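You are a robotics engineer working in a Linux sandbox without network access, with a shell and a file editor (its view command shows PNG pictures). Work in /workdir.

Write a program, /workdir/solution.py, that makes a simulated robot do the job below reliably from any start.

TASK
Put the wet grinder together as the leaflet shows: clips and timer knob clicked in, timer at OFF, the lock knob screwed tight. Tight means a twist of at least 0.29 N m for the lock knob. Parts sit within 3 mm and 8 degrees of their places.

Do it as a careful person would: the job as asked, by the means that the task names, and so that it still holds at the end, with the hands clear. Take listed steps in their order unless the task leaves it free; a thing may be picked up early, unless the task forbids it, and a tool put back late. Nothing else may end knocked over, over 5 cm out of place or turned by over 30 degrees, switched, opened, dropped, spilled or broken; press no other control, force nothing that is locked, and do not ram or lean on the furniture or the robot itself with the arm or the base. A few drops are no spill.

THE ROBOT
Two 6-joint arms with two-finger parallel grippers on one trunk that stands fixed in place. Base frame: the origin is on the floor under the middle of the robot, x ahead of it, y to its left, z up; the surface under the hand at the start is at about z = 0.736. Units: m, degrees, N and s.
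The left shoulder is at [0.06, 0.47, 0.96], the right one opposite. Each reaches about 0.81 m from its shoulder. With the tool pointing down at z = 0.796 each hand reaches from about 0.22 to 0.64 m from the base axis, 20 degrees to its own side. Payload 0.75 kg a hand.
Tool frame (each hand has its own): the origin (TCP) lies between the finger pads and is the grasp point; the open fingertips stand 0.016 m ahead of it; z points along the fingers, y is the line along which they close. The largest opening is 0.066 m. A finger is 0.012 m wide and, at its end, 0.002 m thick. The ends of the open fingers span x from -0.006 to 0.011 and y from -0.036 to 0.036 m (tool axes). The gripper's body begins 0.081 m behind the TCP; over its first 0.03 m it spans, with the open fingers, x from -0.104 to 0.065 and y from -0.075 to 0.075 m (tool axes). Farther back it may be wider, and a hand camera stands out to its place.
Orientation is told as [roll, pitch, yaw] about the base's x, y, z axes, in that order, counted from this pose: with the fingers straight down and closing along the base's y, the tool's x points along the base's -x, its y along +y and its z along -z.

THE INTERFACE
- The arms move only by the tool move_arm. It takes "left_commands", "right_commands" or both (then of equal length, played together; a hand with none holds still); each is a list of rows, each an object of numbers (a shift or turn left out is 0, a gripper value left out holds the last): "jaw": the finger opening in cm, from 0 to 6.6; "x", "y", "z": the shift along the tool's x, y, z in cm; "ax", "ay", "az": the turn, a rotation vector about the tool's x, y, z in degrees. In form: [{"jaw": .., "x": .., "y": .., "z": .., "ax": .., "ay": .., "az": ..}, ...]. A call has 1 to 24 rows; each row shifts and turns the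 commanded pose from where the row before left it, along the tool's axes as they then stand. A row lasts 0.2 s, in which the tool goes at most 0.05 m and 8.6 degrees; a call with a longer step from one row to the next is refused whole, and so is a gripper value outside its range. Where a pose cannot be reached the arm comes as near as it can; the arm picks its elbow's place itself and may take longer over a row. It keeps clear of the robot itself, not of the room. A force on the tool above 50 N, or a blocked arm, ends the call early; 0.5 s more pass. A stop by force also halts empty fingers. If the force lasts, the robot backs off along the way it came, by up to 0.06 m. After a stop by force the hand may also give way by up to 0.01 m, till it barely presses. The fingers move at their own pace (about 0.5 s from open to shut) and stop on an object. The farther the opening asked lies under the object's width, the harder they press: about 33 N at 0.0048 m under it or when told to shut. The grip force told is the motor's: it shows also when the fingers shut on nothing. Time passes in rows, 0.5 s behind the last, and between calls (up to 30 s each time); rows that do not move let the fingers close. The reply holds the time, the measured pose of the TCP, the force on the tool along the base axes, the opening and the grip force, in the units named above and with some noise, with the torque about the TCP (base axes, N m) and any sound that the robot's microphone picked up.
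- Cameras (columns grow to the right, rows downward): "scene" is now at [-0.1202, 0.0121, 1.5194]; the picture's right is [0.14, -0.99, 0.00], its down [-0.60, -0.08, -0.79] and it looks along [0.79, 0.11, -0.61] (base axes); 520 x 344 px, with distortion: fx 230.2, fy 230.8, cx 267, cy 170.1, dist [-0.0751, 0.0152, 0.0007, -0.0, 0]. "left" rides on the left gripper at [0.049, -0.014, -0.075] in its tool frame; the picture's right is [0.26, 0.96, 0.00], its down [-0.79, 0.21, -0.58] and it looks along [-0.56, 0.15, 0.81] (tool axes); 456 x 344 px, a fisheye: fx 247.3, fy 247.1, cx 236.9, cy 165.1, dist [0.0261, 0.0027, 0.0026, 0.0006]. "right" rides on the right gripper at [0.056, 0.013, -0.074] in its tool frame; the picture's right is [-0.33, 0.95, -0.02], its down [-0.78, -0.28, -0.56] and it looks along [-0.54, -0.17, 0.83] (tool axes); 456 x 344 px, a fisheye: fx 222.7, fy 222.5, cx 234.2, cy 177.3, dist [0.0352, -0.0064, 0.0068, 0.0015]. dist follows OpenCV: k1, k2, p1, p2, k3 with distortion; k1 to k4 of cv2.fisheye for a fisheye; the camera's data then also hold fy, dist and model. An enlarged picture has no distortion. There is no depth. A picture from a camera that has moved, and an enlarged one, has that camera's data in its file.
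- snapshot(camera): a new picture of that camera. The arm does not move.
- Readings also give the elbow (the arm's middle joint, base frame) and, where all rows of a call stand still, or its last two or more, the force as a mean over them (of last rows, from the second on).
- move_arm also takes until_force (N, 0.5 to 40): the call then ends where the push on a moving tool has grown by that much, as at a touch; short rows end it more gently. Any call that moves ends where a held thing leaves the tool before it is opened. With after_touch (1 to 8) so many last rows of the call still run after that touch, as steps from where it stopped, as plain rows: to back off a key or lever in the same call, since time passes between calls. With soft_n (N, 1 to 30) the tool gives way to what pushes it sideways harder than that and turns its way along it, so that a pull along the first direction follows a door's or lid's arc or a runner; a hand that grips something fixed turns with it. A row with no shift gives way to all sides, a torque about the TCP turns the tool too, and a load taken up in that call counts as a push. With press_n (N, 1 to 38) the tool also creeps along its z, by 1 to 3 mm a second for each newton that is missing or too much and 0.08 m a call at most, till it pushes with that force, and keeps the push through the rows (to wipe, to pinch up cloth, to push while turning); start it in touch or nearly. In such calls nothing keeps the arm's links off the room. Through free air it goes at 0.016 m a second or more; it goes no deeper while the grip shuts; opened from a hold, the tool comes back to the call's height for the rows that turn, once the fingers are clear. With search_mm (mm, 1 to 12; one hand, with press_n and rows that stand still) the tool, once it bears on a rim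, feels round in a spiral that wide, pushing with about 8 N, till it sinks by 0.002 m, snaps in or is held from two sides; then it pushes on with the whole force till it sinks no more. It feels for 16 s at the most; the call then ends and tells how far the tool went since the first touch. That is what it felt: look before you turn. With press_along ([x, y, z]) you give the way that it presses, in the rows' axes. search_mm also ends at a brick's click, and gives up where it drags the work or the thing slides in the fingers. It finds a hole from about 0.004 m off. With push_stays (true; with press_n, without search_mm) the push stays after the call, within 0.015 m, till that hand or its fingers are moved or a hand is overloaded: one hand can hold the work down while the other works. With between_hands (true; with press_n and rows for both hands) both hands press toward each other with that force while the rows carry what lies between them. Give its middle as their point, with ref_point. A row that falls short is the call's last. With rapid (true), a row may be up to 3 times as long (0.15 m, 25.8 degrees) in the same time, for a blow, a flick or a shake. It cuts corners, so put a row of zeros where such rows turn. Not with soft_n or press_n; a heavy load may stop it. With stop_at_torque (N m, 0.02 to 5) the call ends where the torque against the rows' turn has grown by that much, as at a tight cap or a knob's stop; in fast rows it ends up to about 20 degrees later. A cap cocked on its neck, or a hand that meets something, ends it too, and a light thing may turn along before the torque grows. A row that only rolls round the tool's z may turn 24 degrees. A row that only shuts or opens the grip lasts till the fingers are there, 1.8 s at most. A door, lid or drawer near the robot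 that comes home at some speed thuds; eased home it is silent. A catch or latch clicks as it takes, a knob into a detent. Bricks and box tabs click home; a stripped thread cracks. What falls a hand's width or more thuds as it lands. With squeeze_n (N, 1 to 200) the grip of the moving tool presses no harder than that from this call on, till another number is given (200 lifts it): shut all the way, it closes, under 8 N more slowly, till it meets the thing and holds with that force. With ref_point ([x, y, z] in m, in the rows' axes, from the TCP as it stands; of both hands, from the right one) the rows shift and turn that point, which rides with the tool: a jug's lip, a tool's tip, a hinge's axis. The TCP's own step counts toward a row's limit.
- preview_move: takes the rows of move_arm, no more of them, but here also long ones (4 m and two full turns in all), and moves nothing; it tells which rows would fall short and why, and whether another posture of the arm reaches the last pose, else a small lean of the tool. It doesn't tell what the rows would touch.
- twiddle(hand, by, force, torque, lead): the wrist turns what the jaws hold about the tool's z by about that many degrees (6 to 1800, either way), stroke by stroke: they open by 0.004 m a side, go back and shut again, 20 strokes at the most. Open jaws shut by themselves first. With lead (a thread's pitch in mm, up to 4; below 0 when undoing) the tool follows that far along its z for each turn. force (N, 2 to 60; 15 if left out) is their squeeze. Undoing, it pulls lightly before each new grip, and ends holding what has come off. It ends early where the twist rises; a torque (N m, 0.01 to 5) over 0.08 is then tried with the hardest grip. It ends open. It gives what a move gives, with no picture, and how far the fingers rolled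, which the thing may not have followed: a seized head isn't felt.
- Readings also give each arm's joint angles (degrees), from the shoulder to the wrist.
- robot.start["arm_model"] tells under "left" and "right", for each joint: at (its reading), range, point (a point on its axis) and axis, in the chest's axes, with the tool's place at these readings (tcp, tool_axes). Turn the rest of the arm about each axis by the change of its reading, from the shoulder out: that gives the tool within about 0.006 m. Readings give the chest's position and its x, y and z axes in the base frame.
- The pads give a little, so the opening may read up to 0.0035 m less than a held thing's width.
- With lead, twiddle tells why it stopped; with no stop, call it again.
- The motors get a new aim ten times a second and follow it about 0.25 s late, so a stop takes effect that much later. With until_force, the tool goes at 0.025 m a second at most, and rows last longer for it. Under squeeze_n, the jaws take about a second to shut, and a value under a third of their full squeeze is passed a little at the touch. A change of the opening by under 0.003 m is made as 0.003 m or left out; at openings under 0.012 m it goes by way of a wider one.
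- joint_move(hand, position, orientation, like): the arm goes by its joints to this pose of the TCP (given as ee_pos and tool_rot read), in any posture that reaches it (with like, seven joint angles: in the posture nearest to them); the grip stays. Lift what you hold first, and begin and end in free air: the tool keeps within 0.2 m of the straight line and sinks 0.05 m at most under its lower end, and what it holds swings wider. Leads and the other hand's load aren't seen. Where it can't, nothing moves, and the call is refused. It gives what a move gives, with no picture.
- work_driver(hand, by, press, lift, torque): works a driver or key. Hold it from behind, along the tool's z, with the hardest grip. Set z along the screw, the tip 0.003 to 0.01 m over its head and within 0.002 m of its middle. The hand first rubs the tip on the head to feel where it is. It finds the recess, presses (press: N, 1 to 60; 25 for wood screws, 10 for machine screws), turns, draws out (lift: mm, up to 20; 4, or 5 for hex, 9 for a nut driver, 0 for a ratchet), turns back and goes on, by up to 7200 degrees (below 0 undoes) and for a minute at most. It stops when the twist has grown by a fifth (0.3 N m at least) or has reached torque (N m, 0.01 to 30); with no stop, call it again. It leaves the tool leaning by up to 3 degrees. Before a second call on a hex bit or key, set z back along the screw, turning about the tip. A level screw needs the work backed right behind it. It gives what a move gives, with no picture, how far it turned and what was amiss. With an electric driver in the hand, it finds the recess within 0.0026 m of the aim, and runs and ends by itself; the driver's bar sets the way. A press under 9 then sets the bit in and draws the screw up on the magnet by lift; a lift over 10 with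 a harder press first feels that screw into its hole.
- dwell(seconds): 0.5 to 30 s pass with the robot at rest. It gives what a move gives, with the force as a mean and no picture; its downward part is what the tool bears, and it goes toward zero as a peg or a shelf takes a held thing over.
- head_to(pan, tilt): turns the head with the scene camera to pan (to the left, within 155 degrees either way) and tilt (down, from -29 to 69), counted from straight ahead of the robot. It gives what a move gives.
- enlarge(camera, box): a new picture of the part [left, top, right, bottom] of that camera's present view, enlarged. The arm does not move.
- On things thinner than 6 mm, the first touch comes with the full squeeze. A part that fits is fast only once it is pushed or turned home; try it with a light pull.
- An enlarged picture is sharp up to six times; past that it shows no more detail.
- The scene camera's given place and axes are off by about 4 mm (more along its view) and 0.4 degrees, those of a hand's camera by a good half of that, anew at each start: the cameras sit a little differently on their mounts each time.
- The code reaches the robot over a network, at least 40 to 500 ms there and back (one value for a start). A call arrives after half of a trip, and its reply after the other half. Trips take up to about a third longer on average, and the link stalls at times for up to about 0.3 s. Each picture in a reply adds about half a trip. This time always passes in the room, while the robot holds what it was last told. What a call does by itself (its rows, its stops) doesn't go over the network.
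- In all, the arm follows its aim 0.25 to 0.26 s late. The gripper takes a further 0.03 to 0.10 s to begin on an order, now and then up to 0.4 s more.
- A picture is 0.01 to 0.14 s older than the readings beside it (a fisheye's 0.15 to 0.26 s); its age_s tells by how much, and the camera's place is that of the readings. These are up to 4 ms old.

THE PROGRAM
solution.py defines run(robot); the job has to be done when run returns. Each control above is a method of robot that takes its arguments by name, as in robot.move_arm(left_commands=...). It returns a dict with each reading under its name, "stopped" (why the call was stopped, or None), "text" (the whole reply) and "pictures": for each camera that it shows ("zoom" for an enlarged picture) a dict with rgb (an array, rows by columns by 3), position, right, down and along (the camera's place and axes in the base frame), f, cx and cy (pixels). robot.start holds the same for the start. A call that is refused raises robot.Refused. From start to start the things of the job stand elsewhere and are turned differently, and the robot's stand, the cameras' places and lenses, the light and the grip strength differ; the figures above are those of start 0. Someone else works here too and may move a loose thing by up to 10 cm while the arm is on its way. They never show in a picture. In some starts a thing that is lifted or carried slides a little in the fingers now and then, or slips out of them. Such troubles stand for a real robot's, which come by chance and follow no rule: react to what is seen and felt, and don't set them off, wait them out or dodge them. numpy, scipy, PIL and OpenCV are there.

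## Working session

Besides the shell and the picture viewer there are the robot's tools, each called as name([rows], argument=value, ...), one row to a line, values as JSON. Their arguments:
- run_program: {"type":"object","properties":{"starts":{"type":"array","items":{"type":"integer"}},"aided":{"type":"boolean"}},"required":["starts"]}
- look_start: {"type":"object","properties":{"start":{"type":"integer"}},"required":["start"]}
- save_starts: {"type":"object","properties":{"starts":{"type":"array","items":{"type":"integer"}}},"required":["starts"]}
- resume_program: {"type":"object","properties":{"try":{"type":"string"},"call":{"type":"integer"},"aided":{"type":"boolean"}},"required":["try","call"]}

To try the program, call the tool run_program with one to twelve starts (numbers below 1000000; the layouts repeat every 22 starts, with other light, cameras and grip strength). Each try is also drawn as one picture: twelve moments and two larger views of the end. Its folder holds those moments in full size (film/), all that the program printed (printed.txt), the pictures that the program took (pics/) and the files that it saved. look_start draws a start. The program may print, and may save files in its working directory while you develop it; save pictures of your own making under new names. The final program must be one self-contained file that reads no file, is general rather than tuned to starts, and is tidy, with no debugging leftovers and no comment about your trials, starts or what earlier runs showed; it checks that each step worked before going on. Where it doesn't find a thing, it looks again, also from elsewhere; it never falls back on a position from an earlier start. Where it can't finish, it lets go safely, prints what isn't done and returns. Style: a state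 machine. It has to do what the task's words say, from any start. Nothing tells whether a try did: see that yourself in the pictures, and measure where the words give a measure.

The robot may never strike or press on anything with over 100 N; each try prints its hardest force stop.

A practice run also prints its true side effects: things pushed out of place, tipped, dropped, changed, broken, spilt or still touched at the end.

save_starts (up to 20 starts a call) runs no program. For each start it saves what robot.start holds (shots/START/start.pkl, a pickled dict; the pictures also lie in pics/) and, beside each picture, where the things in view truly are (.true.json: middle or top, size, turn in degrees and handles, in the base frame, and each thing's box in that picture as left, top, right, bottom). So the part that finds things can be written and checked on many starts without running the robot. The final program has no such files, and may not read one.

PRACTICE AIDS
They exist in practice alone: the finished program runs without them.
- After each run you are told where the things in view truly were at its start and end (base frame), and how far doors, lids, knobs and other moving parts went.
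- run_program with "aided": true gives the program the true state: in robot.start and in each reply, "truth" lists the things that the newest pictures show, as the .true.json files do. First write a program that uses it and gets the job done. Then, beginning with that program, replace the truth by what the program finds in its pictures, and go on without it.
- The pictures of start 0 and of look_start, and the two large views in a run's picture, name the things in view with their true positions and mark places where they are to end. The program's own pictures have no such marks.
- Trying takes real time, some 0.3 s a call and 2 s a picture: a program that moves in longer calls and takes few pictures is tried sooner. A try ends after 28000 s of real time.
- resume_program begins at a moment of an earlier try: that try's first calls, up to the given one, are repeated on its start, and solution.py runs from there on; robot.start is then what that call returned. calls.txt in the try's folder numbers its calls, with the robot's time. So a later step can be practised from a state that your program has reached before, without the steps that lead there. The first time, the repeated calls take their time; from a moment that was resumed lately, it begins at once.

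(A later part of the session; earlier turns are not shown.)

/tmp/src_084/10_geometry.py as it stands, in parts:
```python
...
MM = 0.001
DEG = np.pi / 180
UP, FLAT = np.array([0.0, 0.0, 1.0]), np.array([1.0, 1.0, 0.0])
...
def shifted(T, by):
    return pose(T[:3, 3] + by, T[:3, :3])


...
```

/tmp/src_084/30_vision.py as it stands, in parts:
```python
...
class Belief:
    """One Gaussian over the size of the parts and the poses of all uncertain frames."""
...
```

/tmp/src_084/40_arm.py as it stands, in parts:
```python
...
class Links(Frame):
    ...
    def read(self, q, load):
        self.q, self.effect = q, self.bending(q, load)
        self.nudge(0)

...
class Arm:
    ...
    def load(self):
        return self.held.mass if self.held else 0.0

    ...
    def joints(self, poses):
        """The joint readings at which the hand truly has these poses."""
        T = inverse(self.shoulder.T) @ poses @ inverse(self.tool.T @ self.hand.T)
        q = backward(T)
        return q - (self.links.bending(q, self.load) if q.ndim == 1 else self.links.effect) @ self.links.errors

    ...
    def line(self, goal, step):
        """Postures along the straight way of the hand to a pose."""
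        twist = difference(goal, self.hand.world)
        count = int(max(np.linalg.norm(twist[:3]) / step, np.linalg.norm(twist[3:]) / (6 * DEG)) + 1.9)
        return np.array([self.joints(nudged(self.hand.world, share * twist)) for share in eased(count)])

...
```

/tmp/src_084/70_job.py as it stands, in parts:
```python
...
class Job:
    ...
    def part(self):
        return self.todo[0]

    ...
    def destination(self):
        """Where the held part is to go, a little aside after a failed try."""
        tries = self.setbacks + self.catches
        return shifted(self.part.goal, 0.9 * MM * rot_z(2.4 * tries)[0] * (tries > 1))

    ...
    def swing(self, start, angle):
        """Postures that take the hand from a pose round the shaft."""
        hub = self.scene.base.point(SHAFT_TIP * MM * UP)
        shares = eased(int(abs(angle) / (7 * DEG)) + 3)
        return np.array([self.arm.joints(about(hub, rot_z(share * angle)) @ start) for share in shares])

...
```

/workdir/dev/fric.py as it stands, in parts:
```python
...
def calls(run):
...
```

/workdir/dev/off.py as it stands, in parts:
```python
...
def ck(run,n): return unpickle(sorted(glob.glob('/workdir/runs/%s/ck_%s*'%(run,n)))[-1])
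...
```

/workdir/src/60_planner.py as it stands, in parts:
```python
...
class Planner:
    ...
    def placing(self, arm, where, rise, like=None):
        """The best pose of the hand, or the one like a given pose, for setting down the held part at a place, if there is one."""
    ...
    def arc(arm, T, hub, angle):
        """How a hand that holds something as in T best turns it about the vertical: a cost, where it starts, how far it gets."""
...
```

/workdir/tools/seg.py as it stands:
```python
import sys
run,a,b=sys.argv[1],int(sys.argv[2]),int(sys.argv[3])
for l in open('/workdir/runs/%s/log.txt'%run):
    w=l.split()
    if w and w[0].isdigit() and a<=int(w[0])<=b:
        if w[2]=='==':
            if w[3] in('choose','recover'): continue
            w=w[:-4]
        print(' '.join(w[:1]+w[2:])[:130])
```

```bash
cd /workdir && grep -n "TROUBLE" runs/085_start209/log.txt | head -3 | cut -c1-150; python tools/seg.py 085_start209 120 215 | cut -c1-220
```

```text
194:189 382s TROUBLE the right arm was stopped: stopped in row 5 (right hand): the held thing left the tool; the commanded pose is now the measured on
196:189 382s TROUBLE the stone has slipped out of the fingers
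212:264 512s TROUBLE the stone is not to be seen
121 look 2 base:0.77/190
123 found cradle 0.689 0.0 [0.652, -0.254, 0.754]
124 found sleeve 0.636 0.0 [0.612, 0.387, 0.753]
124 plan collar right 0.787 25.2 False 0.0
124 == pick collar
126 look 10 coll:0.89/111
128 at grip [-0.3, 0.5, -1.0]
129 width 21.5 22.9
130 == carry collar
131 == align collar
132 look 6 base:0.49/90 coll:0.75/92 crad:0.56/171 cove:0.40/59
132 held [170.7]
132 align [1.2, -1.3, -0.4, 1.7, -1.5, -0.1] [-0.3, -0.2, 0.3, -0.0, 2.2, -0.1]
133 == insert collar
134 insert 0 [1.4, 1.0, 1.4] [7.6, 9.3, 9.6]
135 insert 0 [1.2, 0.6, -0.0] [8.0, 7.6, 10.9]
135 == release collar
139 look 4 base:0.52/131 coll:0.85/82 crad:0.25/49
139 seated collar True [0.829, 0.285, -0.014, 0.111, -0.121, 0.101]
139 == tick_off collar
139 plan cradle right 0.494 25.2 False 0.0
139 == pick cradle
141 look 2 crad:0.68/1172
142 at grip [-1.1, -0.6, 0.1]
143 width 23.7 25.0
144 == carry cradle
145 == align cradle
146 look 4 base:0.62/36 crad:0.64/1167
146 look 5 base:0.65/32 crad:0.44/1177
146 look 5 base:0.63/30 crad:0.43/1179
146 look 4 base:0.62/36 crad:0.64/1166
146 held [87.0, 45.8, -6.2, 67.6]
146 align [1.2, -1.3, -5.0, -0.6, 0.1, 0.1] [0.093, 0.009, -0.484, -0.078, -0.065, 0.427]
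149 == insert cradle
150 insert 0 [0.4, -0.0, -4.0] [5.7, 3.5, 5.8]
151 insert 0 [0.412, 0.47, -0.225] [4.9, 5.3, 9.1]
151 == release cradle
155 look 5 base:0.38/67 coll:0.34/12 crad:0.72/1163
155 seated cradle True [0.8, 1.0, 0.1, -0.0, -0.3, -0.1]
155 == tick_off cradle
155 plan stone right 3.9 17.0 False -45.0
155 == turn_cradle stone
155 stroke right -45.0 -45.0 24.9
157 look 5 base:0.36/70 crad:0.74/1059
158 at grip [-0.2, 0.3, 1.2]
159 width 24.1 25.0
163 look 6 base:0.49/64 crad:0.72/1080 cove:0.29/11
163 turned -45.6
163 plan stone right 2.7 17.0 False 0.0
163 == pick stone
165 look 6 base:0.75/67 ston:0.71/356 cove:0.29/101
168 at grip [0.9, 0.8, 0.7]
169 width 54.8 55.4
170 == carry stone
172 == align stone
173 look 7 base:0.93/49 crad:0.75/321 ston:0.73/329 slee:0.20/20
173 look 7 base:0.93/49 crad:0.75/324 ston:0.75/330 slee:0.18/21
173 look 7 base:0.93/49 crad:0.75/324 ston:0.41/340 slee:0.18/21
173 look 7 base:0.93/49 crad:0.75/322 ston:0.73/330 slee:0.20/20
173 held [95.2, 43.1, -9.7, 76.2]
173 align [-1.2, -3.4, -49.7, -1.8, 1.4, 0.4] [-0.304, -0.061, 0.292, -0.105, 0.298, 0.073]
175 look 5 base:0.64/91 crad:0.69/452 ston:0.75/330
175 look 5 base:0.64/92 crad:0.68/471 ston:0.77/329
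175 look 5 base:0.62/94 crad:0.65/523 ston:0.43/336
175 look 5 base:0.64/91 crad:0.69/452 ston:0.75/330
175 held [96.0, 35.8, -39.5, 76.1]
175 align [-2.2, 0.7, -0.6, -0.3, 0.2, -0.0] [-0.191, -0.08, 0.136, -0.157, 0.269, 0.084]
176 == insert stone
177 insert 0 [-0.3, -0.9, -5.9] [5.1, 5.6, 5.3]
178 insert 0 [0.287, -0.105, -0.541] [3.4, 3.3, 7.8]
178 == release stone
182 look 5 base:0.66/97 crad:0.76/1008 ston:0.62/320
182 seated stone True [-0.856, 0.415, 0.025, 0.002, 0.195, -0.463]
182 == tick_off stone
182 plan stone right 5.1 29.1 False 0.0
182 == pick stone
184 look 6 base:0.81/71 ston:0.75/352 cove:0.28/98
186 at grip [-0.446, -0.444, -0.299]
187 width 54.8 55.4
188 == carry stone
189 TROUBLE the right arm was stopped: stopped in row 5 (right hand): the held thing left the tool; the commanded pose is now the 
189 TROUBLE the stone has slipped out of the fingers
190 SOUND ['heard: thud, thud, thud, thud']
194 look 4 base:0.77/176 crad:0.58/310
194 == find stone
195 look 4 base:0.78/176 crad:0.59/310
200 look 10 base:0.62/75 crad:0.36/18 clip:-0.00/55 cove:0.36/68
209 look 6 base:0.70/106 crad:0.72/881
```

View /workdir/runs/085_start209/film.png

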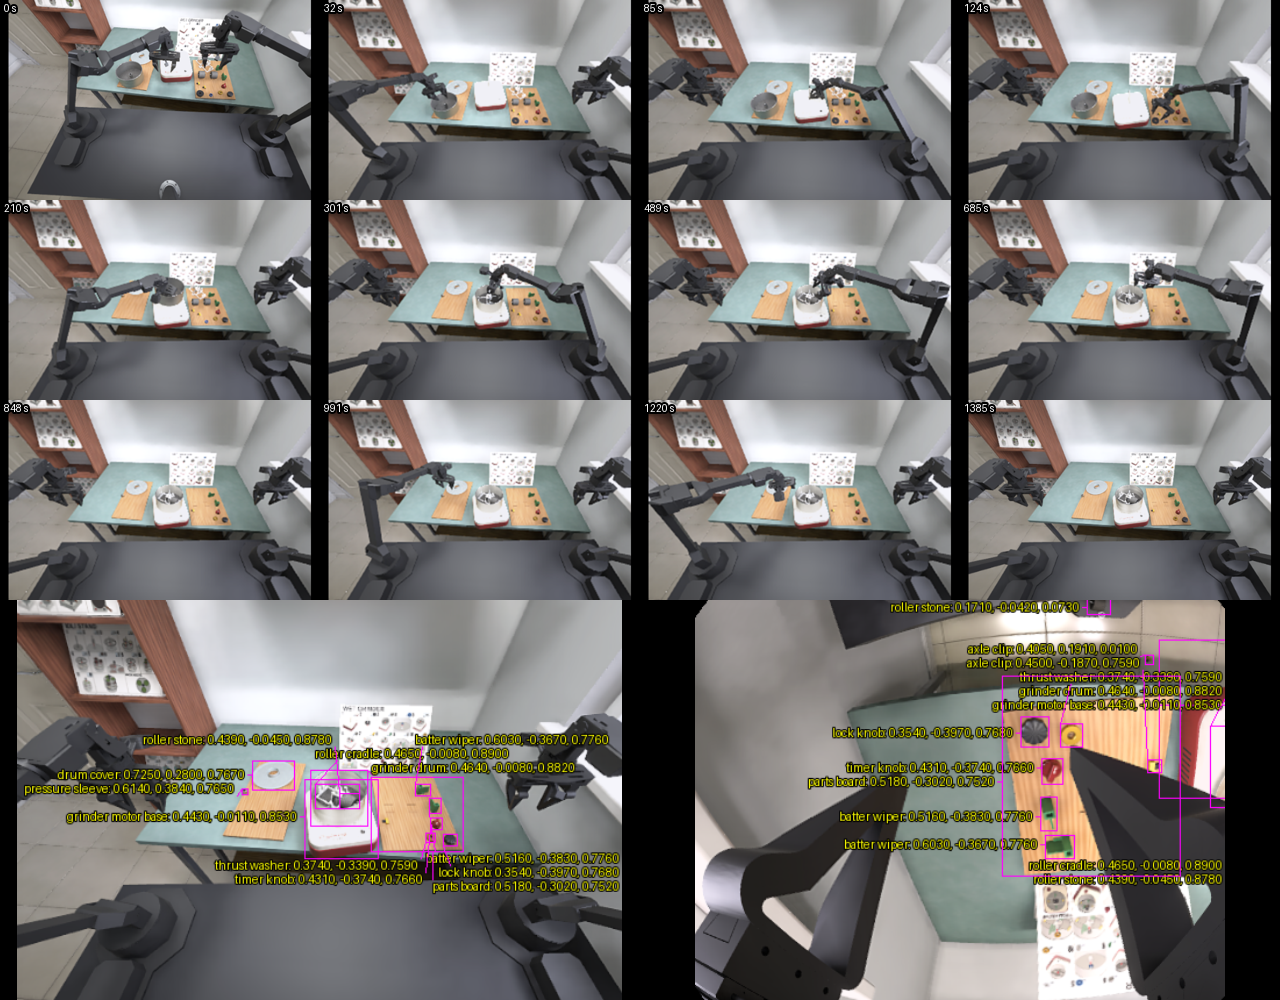

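```bash
cd /workdir && cat > /tmp/c.py <<'E'
import pickle
L=pickle.load(open('runs/085_start209/calls.pkl','rb'))
for n,k,kw,r in L:
    if n in (169,170,171,172) or 186<=n<=190: print(n,k,r['time_s'],r['right_ee_pos'],r['right_gripper_width'],r['right_grip_force'],r['right_contact_force'],(r['stopped'] or '')[:60])
E
python /tmp/c.py; grep -h "slipped out" runs/0[5-8]*/printed.txt | sort | uniq -c; grep -l "stone has slipped out" runs/0[4-8]*/printed.txt;  grep -n "TROUBLE" runs/085_start2{07,13,15}/log.txt | cut -c1-150
```

```text
169 move_arm 332.6 [0.5163, -0.3018, 0.7916] 0.0548 32.1 [5.3, 2.1, 6.3] 
170 move_arm 334.1 [0.5179, -0.3025, 0.8248] 0.0548 32.1 [-6.9, -2.5, -8.7] 
171 move_arm 340.0 [0.4071, -0.0767, 1.1135] 0.0548 32.4 [-9.8, -11.9, -17.2] 
172 move_arm 342.9 [0.44, -0.038, 0.9766] 0.0548 32.4 [5.6, 5.2, 6.2] 
186 move_arm 375.5 [0.5161, -0.2144, 0.7928] 0.0655 0.0 [3.7, 0.4, 5.2] 
187 move_arm 377.5 [0.5156, -0.2138, 0.7919] 0.0548 31.9 [5.0, 1.4, 6.2] 
188 move_arm 379.0 [0.5196, -0.2129, 0.8319] 0.0548 31.7 [-4.7, -2.6, -10.9] 
189 move_arm 381.8 [0.5228, -0.2127, 0.9125] 0.0 23.1 [2.9, 0.4, 1.0] stopped in row 5 (right hand): the held thing left the tool;
190 move_arm 382.8 [0.5232, -0.2124, 0.9125] 0.0059 0.1 [11.7, 5.2, 3.9] 
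      2 the clip has slipped out of the fingers
      1 the coupling has slipped out of the fingers
      1 the cover has slipped out of the fingers
      3 the cradle has slipped out of the fingers
      4 the drum has slipped out of the fingers
      4 the stone has slipped out of the fingers
      1 the timer knob has slipped out of the fingers
      2 the washer has slipped out of the fingers
      2 the wiper has slipped out of the fingers
runs/048_start54/printed.txt
runs/074_start107/printed.txt
runs/082_start167/printed.txt
runs/083_start189/printed.txt
runs/085_start209/printed.txt
runs/085_start207/log.txt:398:342 683s TROUBLE the lock knob is not where it was
runs/085_start213/log.txt:115:160 285s TROUBLE the right arm was stopped: stopped in row 16 (right hand): the held thing left the tool; the commanded 
runs/085_start213/log.txt:117:160 285s TROUBLE the cradle has slipped out of the fingers
runs/085_start213/log.txt:130:184 322s TROUBLE the fingers did not get hold of the cradle
runs/085_start213/log.txt:529:561 1092s TROUBLE the lock knob has turned in the fingers
runs/085_start213/log.txt:548:572 1127s TROUBLE the right arm does not reach that far
runs/085_start213/log.txt:560:578 1136s TROUBLE the right arm does not reach that far
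runs/085_start213/log.txt:572:582 1143s TROUBLE the right arm does not reach that far
runs/085_start215/log.txt:378:352 709s TROUBLE the sleeve is not where it was
```

```bash
cd /workdir && python tools/seg.py 085_start213 548 625 | cut -c1-200; python tools/seg.py 085_start213 158 205 | cut -c1-200
```

```text
548 look 10 base:0.36/27 crad:0.56/70 ston:0.33/36 slee:0.31/12 wash:0.85/118
548 seated washer True [-0.604, -0.838, -0.168, 0.152, -0.477, 0.097]
548 == tick_off washer
548 plan lock knob right 2.1 45.1 False 0.0
548 == pick lock knob
552 look 2 lock:0.89/189
554 at grip [0.167, -0.211, 0.039]
555 width 39.5 39.7
556 == carry lock knob
558 == align lock knob
559 look 9 base:0.96/55 crad:0.51/327 ston:0.09/102 ston:0.03/10 lock:0.63/188
559 look 9 base:0.96/55 crad:0.49/346 ston:0.09/102 ston:0.37/23 lock:0.68/184
559 look 9 base:0.96/55 crad:0.48/350 ston:0.09/102 ston:0.40/24 lock:0.68/176
559 look 9 base:0.96/55 crad:0.49/343 ston:0.09/102 lock:0.68/184
559 held [79.6, 59.5, 20.0, 66.2]
559 align [-4.0, 1.0, -3.5, 5.8, -2.5, -4.6] [0.6, -0.8, -0.2, -1.5, -6.3, -0.9]
561 look 10 base:0.85/77 crad:0.64/346 ston:0.14/106 lock:0.65/187
561 look 10 base:0.85/77 crad:0.63/363 ston:0.14/106 ston:0.39/31 lock:0.72/183
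561 look 10 base:0.85/77 crad:0.63/364 ston:0.14/106 ston:0.39/31 lock:0.67/178
561 look 10 base:0.85/77 crad:0.63/365 ston:0.14/106 ston:0.39/31 lock:0.72/182
561 held [84.8, 64.5, 37.6, 69.2]
561 TROUBLE the lock knob has turned in the fingers
562 look 9 base:0.76/147 crad:0.50/195 ston:0.25/82 wash:0.39/11
562 == carry lock knob
565 == align lock knob
566 look 11 base:0.89/18 crad:0.58/344 ston:0.36/216 ston:0.07/26 lock:0.54/182
566 look 11 base:0.89/18 crad:0.58/343 ston:0.38/216 ston:0.04/28 lock:0.65/180
566 look 11 base:0.89/18 crad:0.57/345 ston:0.38/216 ston:0.02/32 lock:0.66/175
566 look 11 base:0.89/18 crad:0.57/346 ston:0.38/216 ston:0.02/32 lock:0.64/168
566 held [48.8, 61.6, 47.4, 58.0]
566 align [-1.4, -0.8, 3.3, -1.7, 1.9, -4.9] [-2.9, -0.6, 3.8, -3.6, -6.3, -3.4]
568 look 11 base:0.92/29 crad:0.57/323 ston:0.36/163 ston:0.23/33 lock:0.63/180
568 look 11 base:0.92/29 crad:0.55/329 ston:0.35/163 ston:0.27/35 lock:0.69/177
568 look 11 base:0.92/29 crad:0.54/332 ston:0.35/163 ston:0.23/39 wipe:0.38/91 lock:0.69/182
568 look 11 base:0.92/29 crad:0.55/329 ston:0.35/163 ston:0.27/35 lock:0.66/177
568 held [81.5, 59.2, 39.1, 64.2]
568 align [-0.4, 2.4, 0.7, 0.0, 0.7, -0.1] [-3.2, -0.6, 4.1, -4.1, -5.9, -3.9]
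571 == start_thread lock knob
572 the right arm does not reach that far
572 TROUBLE the right arm does not reach that far
573 look 9 base:0.84/149 crad:0.55/199 ston:0.25/88
573 == align lock knob
574 look 11 base:0.89/25 crad:0.56/326 ston:0.29/153 lock:0.62/180
574 look 11 base:0.89/25 crad:0.53/334 ston:0.29/153 wash:0.40/44 lock:0.67/181
574 look 11 base:0.89/25 crad:0.53/335 ston:0.29/153 wash:0.39/40 lock:0.66/183
574 look 11 base:0.89/25 crad:0.56/326 ston:0.29/153 lock:0.63/180
574 held [80.5, 49.2, 34.7, 61.7]
574 align [-0.7, 2.0, 10.7, 0.0, 0.2, 0.1] [-3.2, -0.5, 4.4, -4.5, -5.9, -4.4]
577 == start_thread lock knob
578 the right arm does not reach that far
578 TROUBLE the right arm does not reach that far
579 look 9 base:0.83/152 crad:0.55/208 ston:0.35/86
579 == align lock knob
580 look 11 base:0.93/28 crad:0.61/302 ston:0.33/148 ston:0.29/33 lock:0.63/179
580 look 11 base:0.93/28 crad:0.60/303 ston:0.33/148 ston:0.32/37 lock:0.60/177
580 look 11 base:0.93/28 crad:0.60/304 ston:0.33/148 ston:0.32/36 lock:0.65/184
580 look 11 base:0.93/28 crad:0.60/304 ston:0.34/148 ston:0.28/33 lock:0.68/180
580 held [82.0, 56.9, 33.6, 61.8]
580 align [0.6, -3.8, 7.4, -0.3, -0.5, 0.4] [-3.4, -0.6, 4.2, -4.7, -5.6, -4.6]
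581 == start_thread lock knob
582 the right arm does not reach that far
582 TROUBLE the right arm does not reach that far
583 look 9 base:0.88/147 crad:0.55/209 ston:0.30/86
583 == put_back lock knob
583 == set_aside lock knob
587 look 2 lock:0.76/179
587 held [156.4]
592 look 2 lock:0.88/195
592 plan lock knob left 1.6 45.0 False 0.0
592 == pick lock knob
597 look 2 lock:0.74/222
600 at grip [-0.5, -0.4, -2.3]
601 width 39.5 39.7
602 == carry lock knob
604 == align lock knob
605 look 10 base:0.22/29 crad:0.72/61 lock:0.63/199
605 look 10 base:0.21/29 crad:0.72/61 lock:0.66/197
605 look 10 base:0.40/12 crad:0.72/61 lock:0.28/224
605 look 10 base:0.21/29 crad:0.72/61 lock:0.63/199
605 held [127.8, 46.4, 48.0, 107.6]
605 align [3.1, -0.2, -4.3, -0.7, 1.3, 0.7] [-0.6, 0.1, -0.5, 0.7, -1.1, -0.5]
609 == start_thread lock knob
612 thread [-0.843, 0.519, 0.18] [-2.7, 0.8, 5.9, 0.8, 0.8, -0.7] [8.3, -4.9, -22.5] [-49.9, 3.1, 111.2, 28.6, 27.8, -37.5]
612 == release lock knob
616 look 8 lock:0.73/222
616 seated lock knob True [-1.2, -0.1, 6.3, -0.2, -0.3, -0.7]
616 == screw lock knob
618 look 12 base:0.89/19 crad:0.71/489 ston:0.31/142 lock:0.68/196
619 at grip [-1.1, 2.1, -0.6]
620 width 39.5 39.7
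623 look 11 base:0.95/42 crad:0.74/440 ston:0.36/83 clip:0.35/13 lock:0.66/196
623 screw -150.0 -0.042 0.061 34 4.7
625 at grip [0.308, 0.022, 0.614]
158 width 26.7 25.5
159 == carry cradle
160 SOUND ['heard: thud']
160 TROUBLE the right arm was stopped: stopped in row 16 (right hand): the held thing left the tool; the commanded pose is now the
160 TROUBLE the cradle has slipped out of the fingers
166 look 3 base:0.79/188
166 == find cradle
167 look 3 base:0.79/188
177 look 7 base:0.29/10
178 found cradle 0.775 0.0 [0.649, -0.123, 0.75]
178 plan cradle right 7.1 44.9 False 0.0
178 == pick cradle
181 look 6 base:0.94/30 crad:0.68/765
184 at grip [1.3, 2.0, 6.5]
184 TROUBLE the fingers did not get hold of the cradle
188 look 3 base:0.79/188
188 plan cradle right 9.1 44.9 False 0.0
188 == pick cradle
191 look 6 base:0.94/29 crad:0.68/758 wipe:0.29/50
195 at grip [1.0, 2.2, 2.7]
196 width 26.7 25.5
197 == carry cradle
200 == align cradle
201 look 5 base:0.81/69 coll:-0.29/1 crad:0.73/946
201 look 4 base:0.81/69 crad:0.73/945
201 look 4 base:0.81/67 crad:0.25/930
201 look 5 base:0.81/69 coll:-0.29/1 crad:0.73/944
201 held [78.0, 39.5, -1.7, 62.4]
201 align [1.4, 3.4, -0.9, -6.2, -3.8, -4.8] [-1.0, -0.7, -0.2, 8.1, 1.0, 2.7]
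203 look 5 base:0.86/61 crad:0.72/944
203 look 5 base:0.86/62 crad:0.71/945
203 look 5 base:0.86/61 crad:0.69/944
203 look 5 base:0.86/61 crad:0.72/944
203 held [81.8, 37.4, -49.6, 62.2]
203 align [1.9, 3.0, 5.4, 0.2, -0.7, -0.3] [-1.2, -0.8, 0.0, 8.1, 1.0, 2.7]
```

```bash
cd /workdir && cat > /tmp/a.py <<'E'
exec(open('/workdir/dev/off.py').read())
Belief.observe=_ob
J=ck('085_start213','571_start')
arm=J.arm;part=J.part
goal = shifted(J.placing(J.destination()), (part.entry - 3 * MM) * UP)
print(J.spin/DEG,arm.q/DEG,arm.joints(J.bearing)/DEG,len(part.kind.alike))
print((arm.line(goal,4*MM)/DEG).round(0))
print((J.swing(goal,J.spin)/DEG).round(0))
J=ck('085_start213','562_carry')
arm=J.arm;part=J.part
b=J.planner.placing(arm, part.seat.world, part.entry + 7 * MM)
c,b2,s=J.planner.arc(arm,b,part.seat.at,-np.pi);print(c,s/DEG,arm.joints(b)/DEG,arm.joints(b2)/DEG)
print((J.swing(b2,s)/DEG).round(0))
E
python /tmp/a.py; sed -n 60,199p src/20_models.py
```

```text
-29.999999999999996 [ 50.409  45.435  45.023  41.323  54.351 131.747] [ 49.703  47.567  46.757  46.727  53.167 121.123] 36
[[ 50.  46.  45.  41.  54. 132.]
 [ 50.  46.  46.  41.  54. 131.]
 [ 50.  46.  46.  41.  54. 131.]
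 [ 50.  46.  46.  42.  54. 131.]]
[[  51.   45.   48.   41.   51.  133.]
 [  52.   42.   53.   38.   46.  137.]
 [  54.   40.   57.   34.   41.  144.]
 [  55.   39.   60.   27.   36.  153.]
 [  57.   37.   61.   19.   33.  165.]
 [  58.   37.   62.   11.   31.  176.]
 [  59.   37.   63.    6.   30. -179.]]
0.5524721449811584 -29.999999999999996 [  66.119   40.125   59.998  -36.847   36.338 -126.641] [ 49.707  47.395  46.807  46.964  53.184 121.007]
[[ 50.  46.  49.  46.  50. 122.]
 [ 51.  44.  54.  45.  45. 126.]
 [ 53.  41.  58.  41.  39. 131.]
 [ 54.  39.  62.  36.  34. 140.]
 [ 56.  38.  64.  28.  29. 151.]
 [ 57.  37.  65.  19.  26. 162.]
 [ 58.  37.  65.  14.  25. 168.]]
            prong = [(5.4, 6.9), (5.4, top - 4), (6.6, top), (13.5, top), (18.9, 6.9)]
            solids += [box(x0, x1, -30.2, 30.2, 0, 6.9), box(x0, x1, -5.4, 5.4, 6.9, 12.8)]
            solids += [Block([(x, t * y, z) for x in (x0, x1) for y, z in prong]) for t in (-1, 1)]
    return Shape(*solids)


def stone_shape():
    return Shape(Round(-19.8, 19.8, 27.9, axes=ACROSS), Round(-22.1, -19.8, 25.6, 27.9, axes=ACROSS),
                 Round(19.8, 22.1, 27.9, 25.6, axes=ACROSS), Round(-30, 30, 4.8, axes=ACROSS))


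def clip_shape():
    return Shape(box(-4.8, 4.8, -12.5, 12.5, 12, 22.5),
                 loft((0, -2.4, 2.4, -4.1, 4.1), (1.5, -2.4, 2.4, -5, 5), (12, -2.4, 2.4, -5, 5)))


def wiper_shape():
    return Shape(box(-8.1, -4.1, -10, 10, 0, 42.1), box(4.1, 8.1, -10, 10, 0, 42.1),
                 box(-4.1, 4.1, -10, -6.1, 0, 42.1), box(-4.1, 4.1, 6.1, 10, 0, 42.1),
                 box(8.1, 42, -1.7, 1.7, 0, 33.9), box(8.1, 24, -7.5, 7.5, 0, 2.5))


def lock_shape():
    return Shape(Round(0, 14.7, 10.7), Round(14.7, 26.2, 19.6), Round(26.2, 28, 19.6, 13.8))


def cover_shape():
    return Shape(Round(0, 6.5, 89, bore=86, drawn=False), Round(6.5, 9, 96.2, bore=23.4), Round(9, 25, 26.5, bore=23.4))


def timer_shape():
    return Shape(Round(0, 10.4, 16.8), box(-15.4, 15.4, -5.3, 5.3, 10.4, 24.2), box(2.7, 13.5, -1.3, 1.3, 24.2, 24.4))


def ring_shape(radius, height):
    return Shape(Round(0, height, radius, bore=6.5))


class Hold:
    """The pose of a hand on a part: the fingers close on a point and lean about the line along which they close."""

    def __init__(self, point, width, lean, across=0, depth=5.5, cost=0.0):
        R = rot_z(across * DEG) @ rot_y(np.pi - lean * DEG)
        beyond = max(3.0, depth - 4 * abs(np.sin(lean * DEG))) * MM
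        self.point, self.width = np.array(point) * MM, width * MM
        self.T = pose(self.point + R @ (beyond * UP - FINGERTIP), R)
        self.cost = cost + (lean / 40) ** 2


def holds(point, width, lean, step=5, **how):
    return [Hold(point, width, a, **how) for a in np.arange(-lean, lean + 1, step)]


def clip_holds():
    """Holds on the ends of a clip's head; the slanting ones stay clear of what the clip may lie on."""
    slanting = [(a, np.cos(a * DEG), np.sin(a * DEG)) for a in (*range(8, 33, 4), *range(50, 131, 10))]
    return holds((0, 0, 19.5), 24.9, 16, 4, depth=4.5) + [
        Hold((s * (min(3.6 - 4.9 * abs(cos), 2.6) - 3 * sin), 0, 17.2 + 3.8 * cos), 24.9, s * a, depth=3,
             cost=20 * (a > 32))
        for a, cos, sin in slanting for s in (-1, 1)]


def wiper_holds():
    """Holds on the sides of a wiper's socket and, less firm, on its front and back above the blade."""
    return [h for across in (0, 180) for h in holds((0, 0, 34), 20, 50, across=across, depth=9)] + [
        Hold((0, -s * a / 12, 39), 16.2, a, 90 * s, depth=3, cost=2) for a in range(-50, 51, 10) for s in (-1, 1)]


CLIP_PRESSES = [Hold((np.clip(a, -3, 3), 0, 27.6), 0, a, depth=3, cost=(a / 4) ** 2) for a in range(-8, 9, 2)]
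KNOB_PRESSES = [Hold((0, 0, 31), 0, a, across, depth=3) for a in range(-40, 41, 10) for across in range(0, 360, 30)]


def turns(count, about_axis=rot_z):
    return [pose(R=about_axis(2 * np.pi * k / count)) for k in range(count)]


def place(x, y, z, yaw=0):
    return pose(np.array([x, y, z]) * MM, rot_z(yaw * DEG))


class Kind:
    """What is known of a kind of part before it is seen.

    alike: turns that leave it unchanged; rests: its ways of lying; on, seats: where it belongs;
    entry: the height (mm) over its seat at which it first meets what takes it;
    slack: the height (mm) from which it slides home by itself;
    proud: how high (mm) it may stand before it is pressed or screwed home; mass: in kg;
    tint: the share of it that surely shows in its colour, which is small where it mirrors its surroundings;
    berth: the room (mm) that the gripper's body needs around it while it handles the part.
    """

    def __init__(self, name, shape, colour, alike, grips=(), on=None, seats=(), entry=0.0, rests=(UPRIGHT,), slack=0.0,
                 proud=0.0, mass=0.02, tint=0.4, berth=5.0):
        self.name, self.shape, self.colour, self.alike = name, shape, colour, np.array(alike)
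        self.holds, self.on, self.seats, self.entry, self.mass = list(grips), on, seats, entry * MM, mass
        self.rests, self.slack, self.proud, self.tint = rests, slack * MM, proud, tint
        self.berth = berth * MM

    def period(self, rest):
        """The turn about the vertical, in degrees, after which it lies as before."""
        return next(a for a in (10, 180, 360) if np.isclose(rest @ self.alike[:, :3, :3], rot_z(a * DEG) @ rest).all((1, 2)).any())


def ring(name, colour, radius, height, level, grip, rests=(UPRIGHT,), **more):
    alike = turns(36) + [about(height / 2 * MM * UP, UPSIDE_DOWN) @ T for T in turns(36)]
    return Kind(name, ring_shape(radius, height), colour, alike, holds((0, 0, grip), 2 * radius, 30 + 30 * len(rests)),
                "base", [place(0, 0, level)], SHAFT_TIP - level, rests, **more)


def catalogue():
    """The kinds of parts in the order of the leaflet."""
    return [
        Kind("base", base_shape(), "white", turns(1), 
             [h for a in range(0, 360, 15) for h in holds((0, 0, BASE_TOP + 18), 11.2, 70, across=a, depth=14)], mass=2.5),
        ring("coupling", "dark", 25.6, 11.5, BASE_TOP, 8.0),
        Kind("drum", drum_shape(), "grey", turns(36), holds((0, 0, 41), 23.8, 40, 2.5, depth=10), "base",
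             [place(0, 0, 93.3)], SHAFT_TIP - 93.3, mass=1.4),
        ring("collar", "blue", 11.5, 9.5, 141, 7.5),
        Kind("cradle", cradle_shape(), "white", turns(2),
             [h for a in range(0, 180, 10) for h in holds((0, 0, 55), 25.2, 50, across=a, depth=7)], "base",
             [place(0, 0, 114.1, 90)], SHAFT_TIP - 150.5, mass=0.1),
        Kind("stone", stone_shape(), "grey", [a @ b for a in turns(2) for b in turns(90, rot_x)],
             holds((0, 0, 0), 55.8, 27, 3, depth=7), "cradle", [place(44.2, 0, 20), place(-44.2, 0, 20, 180)], 29,
             slack=10, mass=0.42),
        Kind("clip", clip_shape(), "yellow", turns(2), clip_holds(), "cradle",
             [place(73, 0, 26.4), place(-73, 0, 26.4, 180)], 12, [ACROSS, UPSIDE_DOWN, UPRIGHT], proud=4.5),
        Kind("wiper", wiper_shape(), "green", turns(1), wiper_holds(), "cradle",
             [place(0, 45.2, 6.9, 90), place(0, -45.2, 6.9, -90)], 26,
             [UPRIGHT, rot_x(np.pi / 2), rot_x(-np.pi / 2), ACROSS.T], slack=10),
        ring("sleeve", "grey", 10.5, 19.2, 177.3, 12, [UPRIGHT, ACROSS], tint=0.18),
        ring("washer", "yellow", 16.2, 8.6, 196.5, 7.2),
        Kind("lock knob", lock_shape(), "dark", turns(36), holds((0, 0, 20), 39.2, 45, depth=7), "base",
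             [place(0, 0, 205.1)], SHAFT_TIP - 205.1, proud=9),
        Kind("cover", cover_shape(), "white", turns(36), holds((0, 0, 18.5), 54.3, 50, depth=7), "base",
             [place(0, 0, 175)], 48, mass=0.1, tint=0.3),
        Kind("timer knob", timer_shape(), "red", turns(1),
             [h for a in (0, 180) for h in holds((0, 0, 19), 10.6, 60, across=a)]
             + [h for a in (90, 270) for h in holds((0, 0, 19), 31, 60, across=a, cost=0.5)], "base",
             [place(STUB[0], STUB[1], BASE_TOP + 2.4)], 7, proud=4.5, berth=12),
    ]
```

```bash
cd /workdir && grep -n -E "clip" runs/085_start214/log.txt | grep -E "==" | head -3; awk '/== pick clip/{f=1} /plan wiper/{f=0} f' runs/085_start214/log.txt | cut -c1-200 | sed 's/cpu.*//' ; grep -h -E "seated clip|clicked" runs/08[345]*/log.txt | grep -o -E "[-0-9.]+\]$" | tr -d ']' | sort -n | tr '\n' ' '; tail -3 runs/085_start214/printed.txt; sed -n 40,64p src/20_models.py
```

```text
197:184 415s == choose clip cpu 84 mem 485
199:184 415s == pick clip cpu 85 mem 485
203:190 431s == carry clip cpu 86 mem 485
184 415s == pick clip 
187 426s   look 6 clip:0.74/97 
188 428s at grip [-0.274, -0.27, -0.344]
189 430s width 24.8 25.8
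190 431s == carry clip 
192 440s == align clip 
193 440s   look 7 base:0.70/139 crad:0.71/401 clip:0.66/87 
193 440s held [152.1]
194 440s   look 6 base:0.57/19 drum:0.40/401 crad:0.79/1168 clip:0.75/170 
194 440s align [1.9, -1.3, -31.4, -1.2, 1.1, 0.3] [-0.1, 0.1, 0.7, 0.3, -0.9, 0.5]
196 444s   look 6 base:0.70/175 crad:0.68/338 clip:0.66/87 
196 444s held [150.9]
197 444s   look 4 drum:0.39/351 crad:0.72/642 clip:0.76/169 
197 444s align [1.1, -1.1, 0.9, 0.1, 0.4, -0.0] [-0.2, 0.1, 1.0, 0.6, -0.8, 0.7]
198 447s == insert clip 
199 449s insert 0 [0.2, -0.1, -2.1] [0.9, 2.1, 6.8]
200 450s snug 1 0.627 [0.4, 0.5, -1.7] [-15.4, -19.3, -0.2]
200 450s == release clip 
201 450s   look 6 base:0.75/168 crad:0.64/249 ston:0.38/110 clip:0.63/83 
201 450s   look 6 base:0.75/168 crad:0.62/256 ston:0.38/110 clip:0.57/42 
201 450s   look 6 base:0.75/168 crad:0.61/258 ston:0.38/110 clip:0.54/26 
201 450s   look 6 base:0.75/168 crad:0.64/249 ston:0.38/110 clip:0.65/81 
201 450s held [133.6, 88.8, 50.6, 96.5]
202 450s   look 4 crad:0.56/167 clip:0.72/160 
205 458s   look 7 base:0.73/138 crad:0.70/419 clip:0.71/83 
205 458s seated clip True [0.3, -0.5, -0.0, 0.4, -0.0, -5.4]
205 458s == choose clip 
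205 458s == click clip 
207 464s SOUND ['heard: snap']
208 465s press 14 [-0.8, -0.1, -2.0] [-3.1, -3.4, 8.7] [-0.032, -0.087, -0.0] -0.091
211 468s   look 8 base:0.71/141 crad:0.69/469 clip:0.66/84 
211 468s clicked True True [-0.2, -0.5, -0.3, 0.1, -0.1, -5.9]
211 468s == choose clip 
211 468s == tick_off clip 
211 468s == choose clip 
211 468s plan clip right 11.3 30.4 True 0.0
211 468s == pick clip 
214 482s   look 4 clip:0.75/106 
215 485s at grip [-0.206, 0.539, 0.494]
216 486s width 24.8 25.8
217 488s == carry clip 
217 488s == set_aside clip 
220 495s   look 4 base:0.75/136 clip:0.58/82 cove:0.37/35 
220 495s held [145.2]
221 495s   look 4 base:0.78/40 clip:0.72/159 
226 503s   look 4 base:0.74/148 clip:0.59/85 
226 503s   look 4 base:0.74/148 clip:0.72/78 
226 503s == choose clip 
226 503s plan clip left 5.2 58.3 False -75.0
226 503s == turn_cradle clip 
226 503s stroke right -75.0 -75.0 30.0
228 510s   look 6 base:0.33/64 crad:0.70/539 
231 514s at grip [0.245, -0.453, 0.253]
232 516s width 24.0 26.1
236 522s   look 9 base:0.44/67 coll:0.37/7 crad:0.68/591 
236 522s turned 72.5
236 522s == choose clip 
236 522s plan clip left 3.3 62.3 False 0.0
236 522s == pick clip 
240 535s   look 4 base:0.86/110 clip:0.76/63 slee:0.01/14 
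243 540s at grip [0.738, -0.131, 0.005]
244 541s width 25.0 25.8
245 543s == carry clip 
247 554s == align clip 
248 554s   look 13 base:0.59/107 crad:0.63/354 clip:0.86/41 
248 554s held [169.9]
249 554s   look 5 base:0.94/93 crad:0.70/200 clip:0.88/83 
249 554s align [2.0, -1.4, -28.2, 0.1, 0.8, -0.0] [-0.351, -0.076, -0.336, 0.115, -0.001, 0.304]
251 558s   look 11 base:0.65/83 crad:0.66/462 clip:0.86/42 
251 558s held [173.4]
252 558s   look 5 base:0.93/52 crad:0.59/45 ston:0.26/35 clip:0.86/85 
252 558s align [0.6, -0.7, -1.1, -0.2, -0.1, -0.5] [-0.275, -0.136, -0.528, 0.445, -0.043, 0.356]
254 562s == insert clip 
255 564s insert 0 [1.1, 0.8, -1.2] [5.0, -6.2, 7.9]
256 566s snug 1 1.5 [-1.5, 0.3, -0.6] [18.2, -22.6, -0.3]
256 566s == release clip 
257 566s   look 7 base:0.61/20 crad:0.58/422 ston:0.04/103 clip:0.88/42 
257 566s held [183.8]
258 566s   look 3 crad:0.42/92 clip:0.68/102 
261 571s   look 13 base:0.62/120 crad:0.58/475 ston:0.07/150 clip:0.66/61 
261 571s seated clip True [-0.7, 0.3, 0.4, 0.1, 0.0, -2.3]
261 571s == choose clip 
261 571s == click clip 
261 571s == turn_cradle clip 
261 571s stroke left 105.0 105.0 24.9
264 579s   look 9 base:0.33/68 coll:0.22/11 crad:0.71/518 ston:0.13/191 clip:0.78/39 wipe:0.37/36 
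265 582s at grip [0.0, 0.0, 1.6]
266 584s width 25.0 26.1
270 591s   look 11 base:0.41/68 coll:0.34/11 crad:0.73/497 clip:0.61/41 
270 591s turned -2.1
270 591s == choose clip 
270 591s == click clip 
272 599s SOUND ['heard: snap']
273 601s press 14 [0.3, -0.4, -4.3] [14.5, -14.5, 17.2] [0.36, -0.185, -0.0] 0.178
276 604s   look 9 base:0.78/177 crad:0.63/493 clip:0.58/94 wipe:0.26/28 
276 604s clicked True True [1.4, 0.3, 0.7, 0.4, 0.4, -2.0]
276 604s == choose clip 
276 604s == tick_off clip 
276 604s == choose wiper 
-5.9 -5.4 -3.1 -3.0 -2.7 -2.7 -2.5 -2.3 -2.3 -2.3 -2.1 -2.0 -2.0 -2.0 -2.0 -1.8 -1.7 -1.5 -1.5 -1.5 -1.4 -1.3 -1.3 -1.2 -1.1 -1.1 -1.0 -1.0 -1.0 -0.8 -0.799 -0.737 -0.7 -0.7 -0.7 -0.652 -0.6 -0.6 -0.5 -0.5 -0.438 -0.4 -0.4 -0.3 -0.3 -0.3 -0.3 -0.3 -0.289 -0.257 -0.2 -0.1 0.0 0.005 0.009 0.066 0.083 0.2 0.215 0.3 0.4 0.447 0.469 0.5 0.5 0.5 0.5 0.514 0.59 0.6 0.6 0.741 0.761 0.9 1.0 1.0 1.5 1.5 1.9 2.0 2.1 2.6 2.7 3.0 3.0 3.2 3.5 4.4 5.2 6.3 6.6 The grinder is put together.
left: []
    return Shape(cushion(-155.3, 112.3, 117.5, 41, [(57.5, 0), (78, 0), (79.9, 0.5), (81.3, 1.9), (BASE_TOP, 3.8)]),
                 cushion(-157.7, 114.7, 120, 43.5, [(0, 0), (55, 0)], drawn=False),
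                 Round(BASE_TOP, 200, 5.6), Round(200, 202.6, 5.6, 3.5), Round(202.6, SHAFT_TIP - 1.2, 3.5),
                 Round(SHAFT_TIP - 1.2, SHAFT_TIP, 3.5, 2.5),
                 Round(0, 0.5, 7.3, at=STUB), Round(0.5, 8.3, 2.7, at=STUB), Round(8.3, 9.3, 2.7, 1.7, at=STUB))


def drum_shape():
    return Shape(Round(0, DRUM_FLOOR, 93.7, bore=6.8), Round(DRUM_FLOOR, 86, 93.7, bore=90.9), 
                 Round(86, 88, 95.7, bore=90.9), Round(DRUM_FLOOR, 47.5, 11.9, bore=6.8))


def cradle_shape():
    solids = [box(-14.5, 14.5, -14.5, 14.5, 38, 43.5), Round(43.5, 63, 12.6, bore=6.2)]
    for s in (-1, 1):
        y = s * 45.2
        solids += [box(-76, 76, s * 30.2, s * 35.2, 0, 6.9), box(-11.6, 11.6, s * 35.2, s * 55.8, 0, 6.9),
                   loft((6.9, -5.8, 5.8, y - 3.9, y + 3.9), (30.6, -5.8, 5.8, y - 3.9, y + 3.9),
                        (32.3, -5.1, 5.1, y - 3.1, y + 3.1))]
        for x0, x1, top in ((s * 70.3, s * 76, 37.8), (s * 14.5, s * 20.2, 43.5)):
            prong = [(5.4, 6.9), (5.4, top - 4), (6.6, top), (13.5, top), (18.9, 6.9)]
            solids += [box(x0, x1, -30.2, 30.2, 0, 6.9), box(x0, x1, -5.4, 5.4, 6.9, 12.8)]
            solids += [Block([(x, t * y, z) for x in (x0, x1) for y, z in prong]) for t in (-1, 1)]
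    return Shape(*solids)
```

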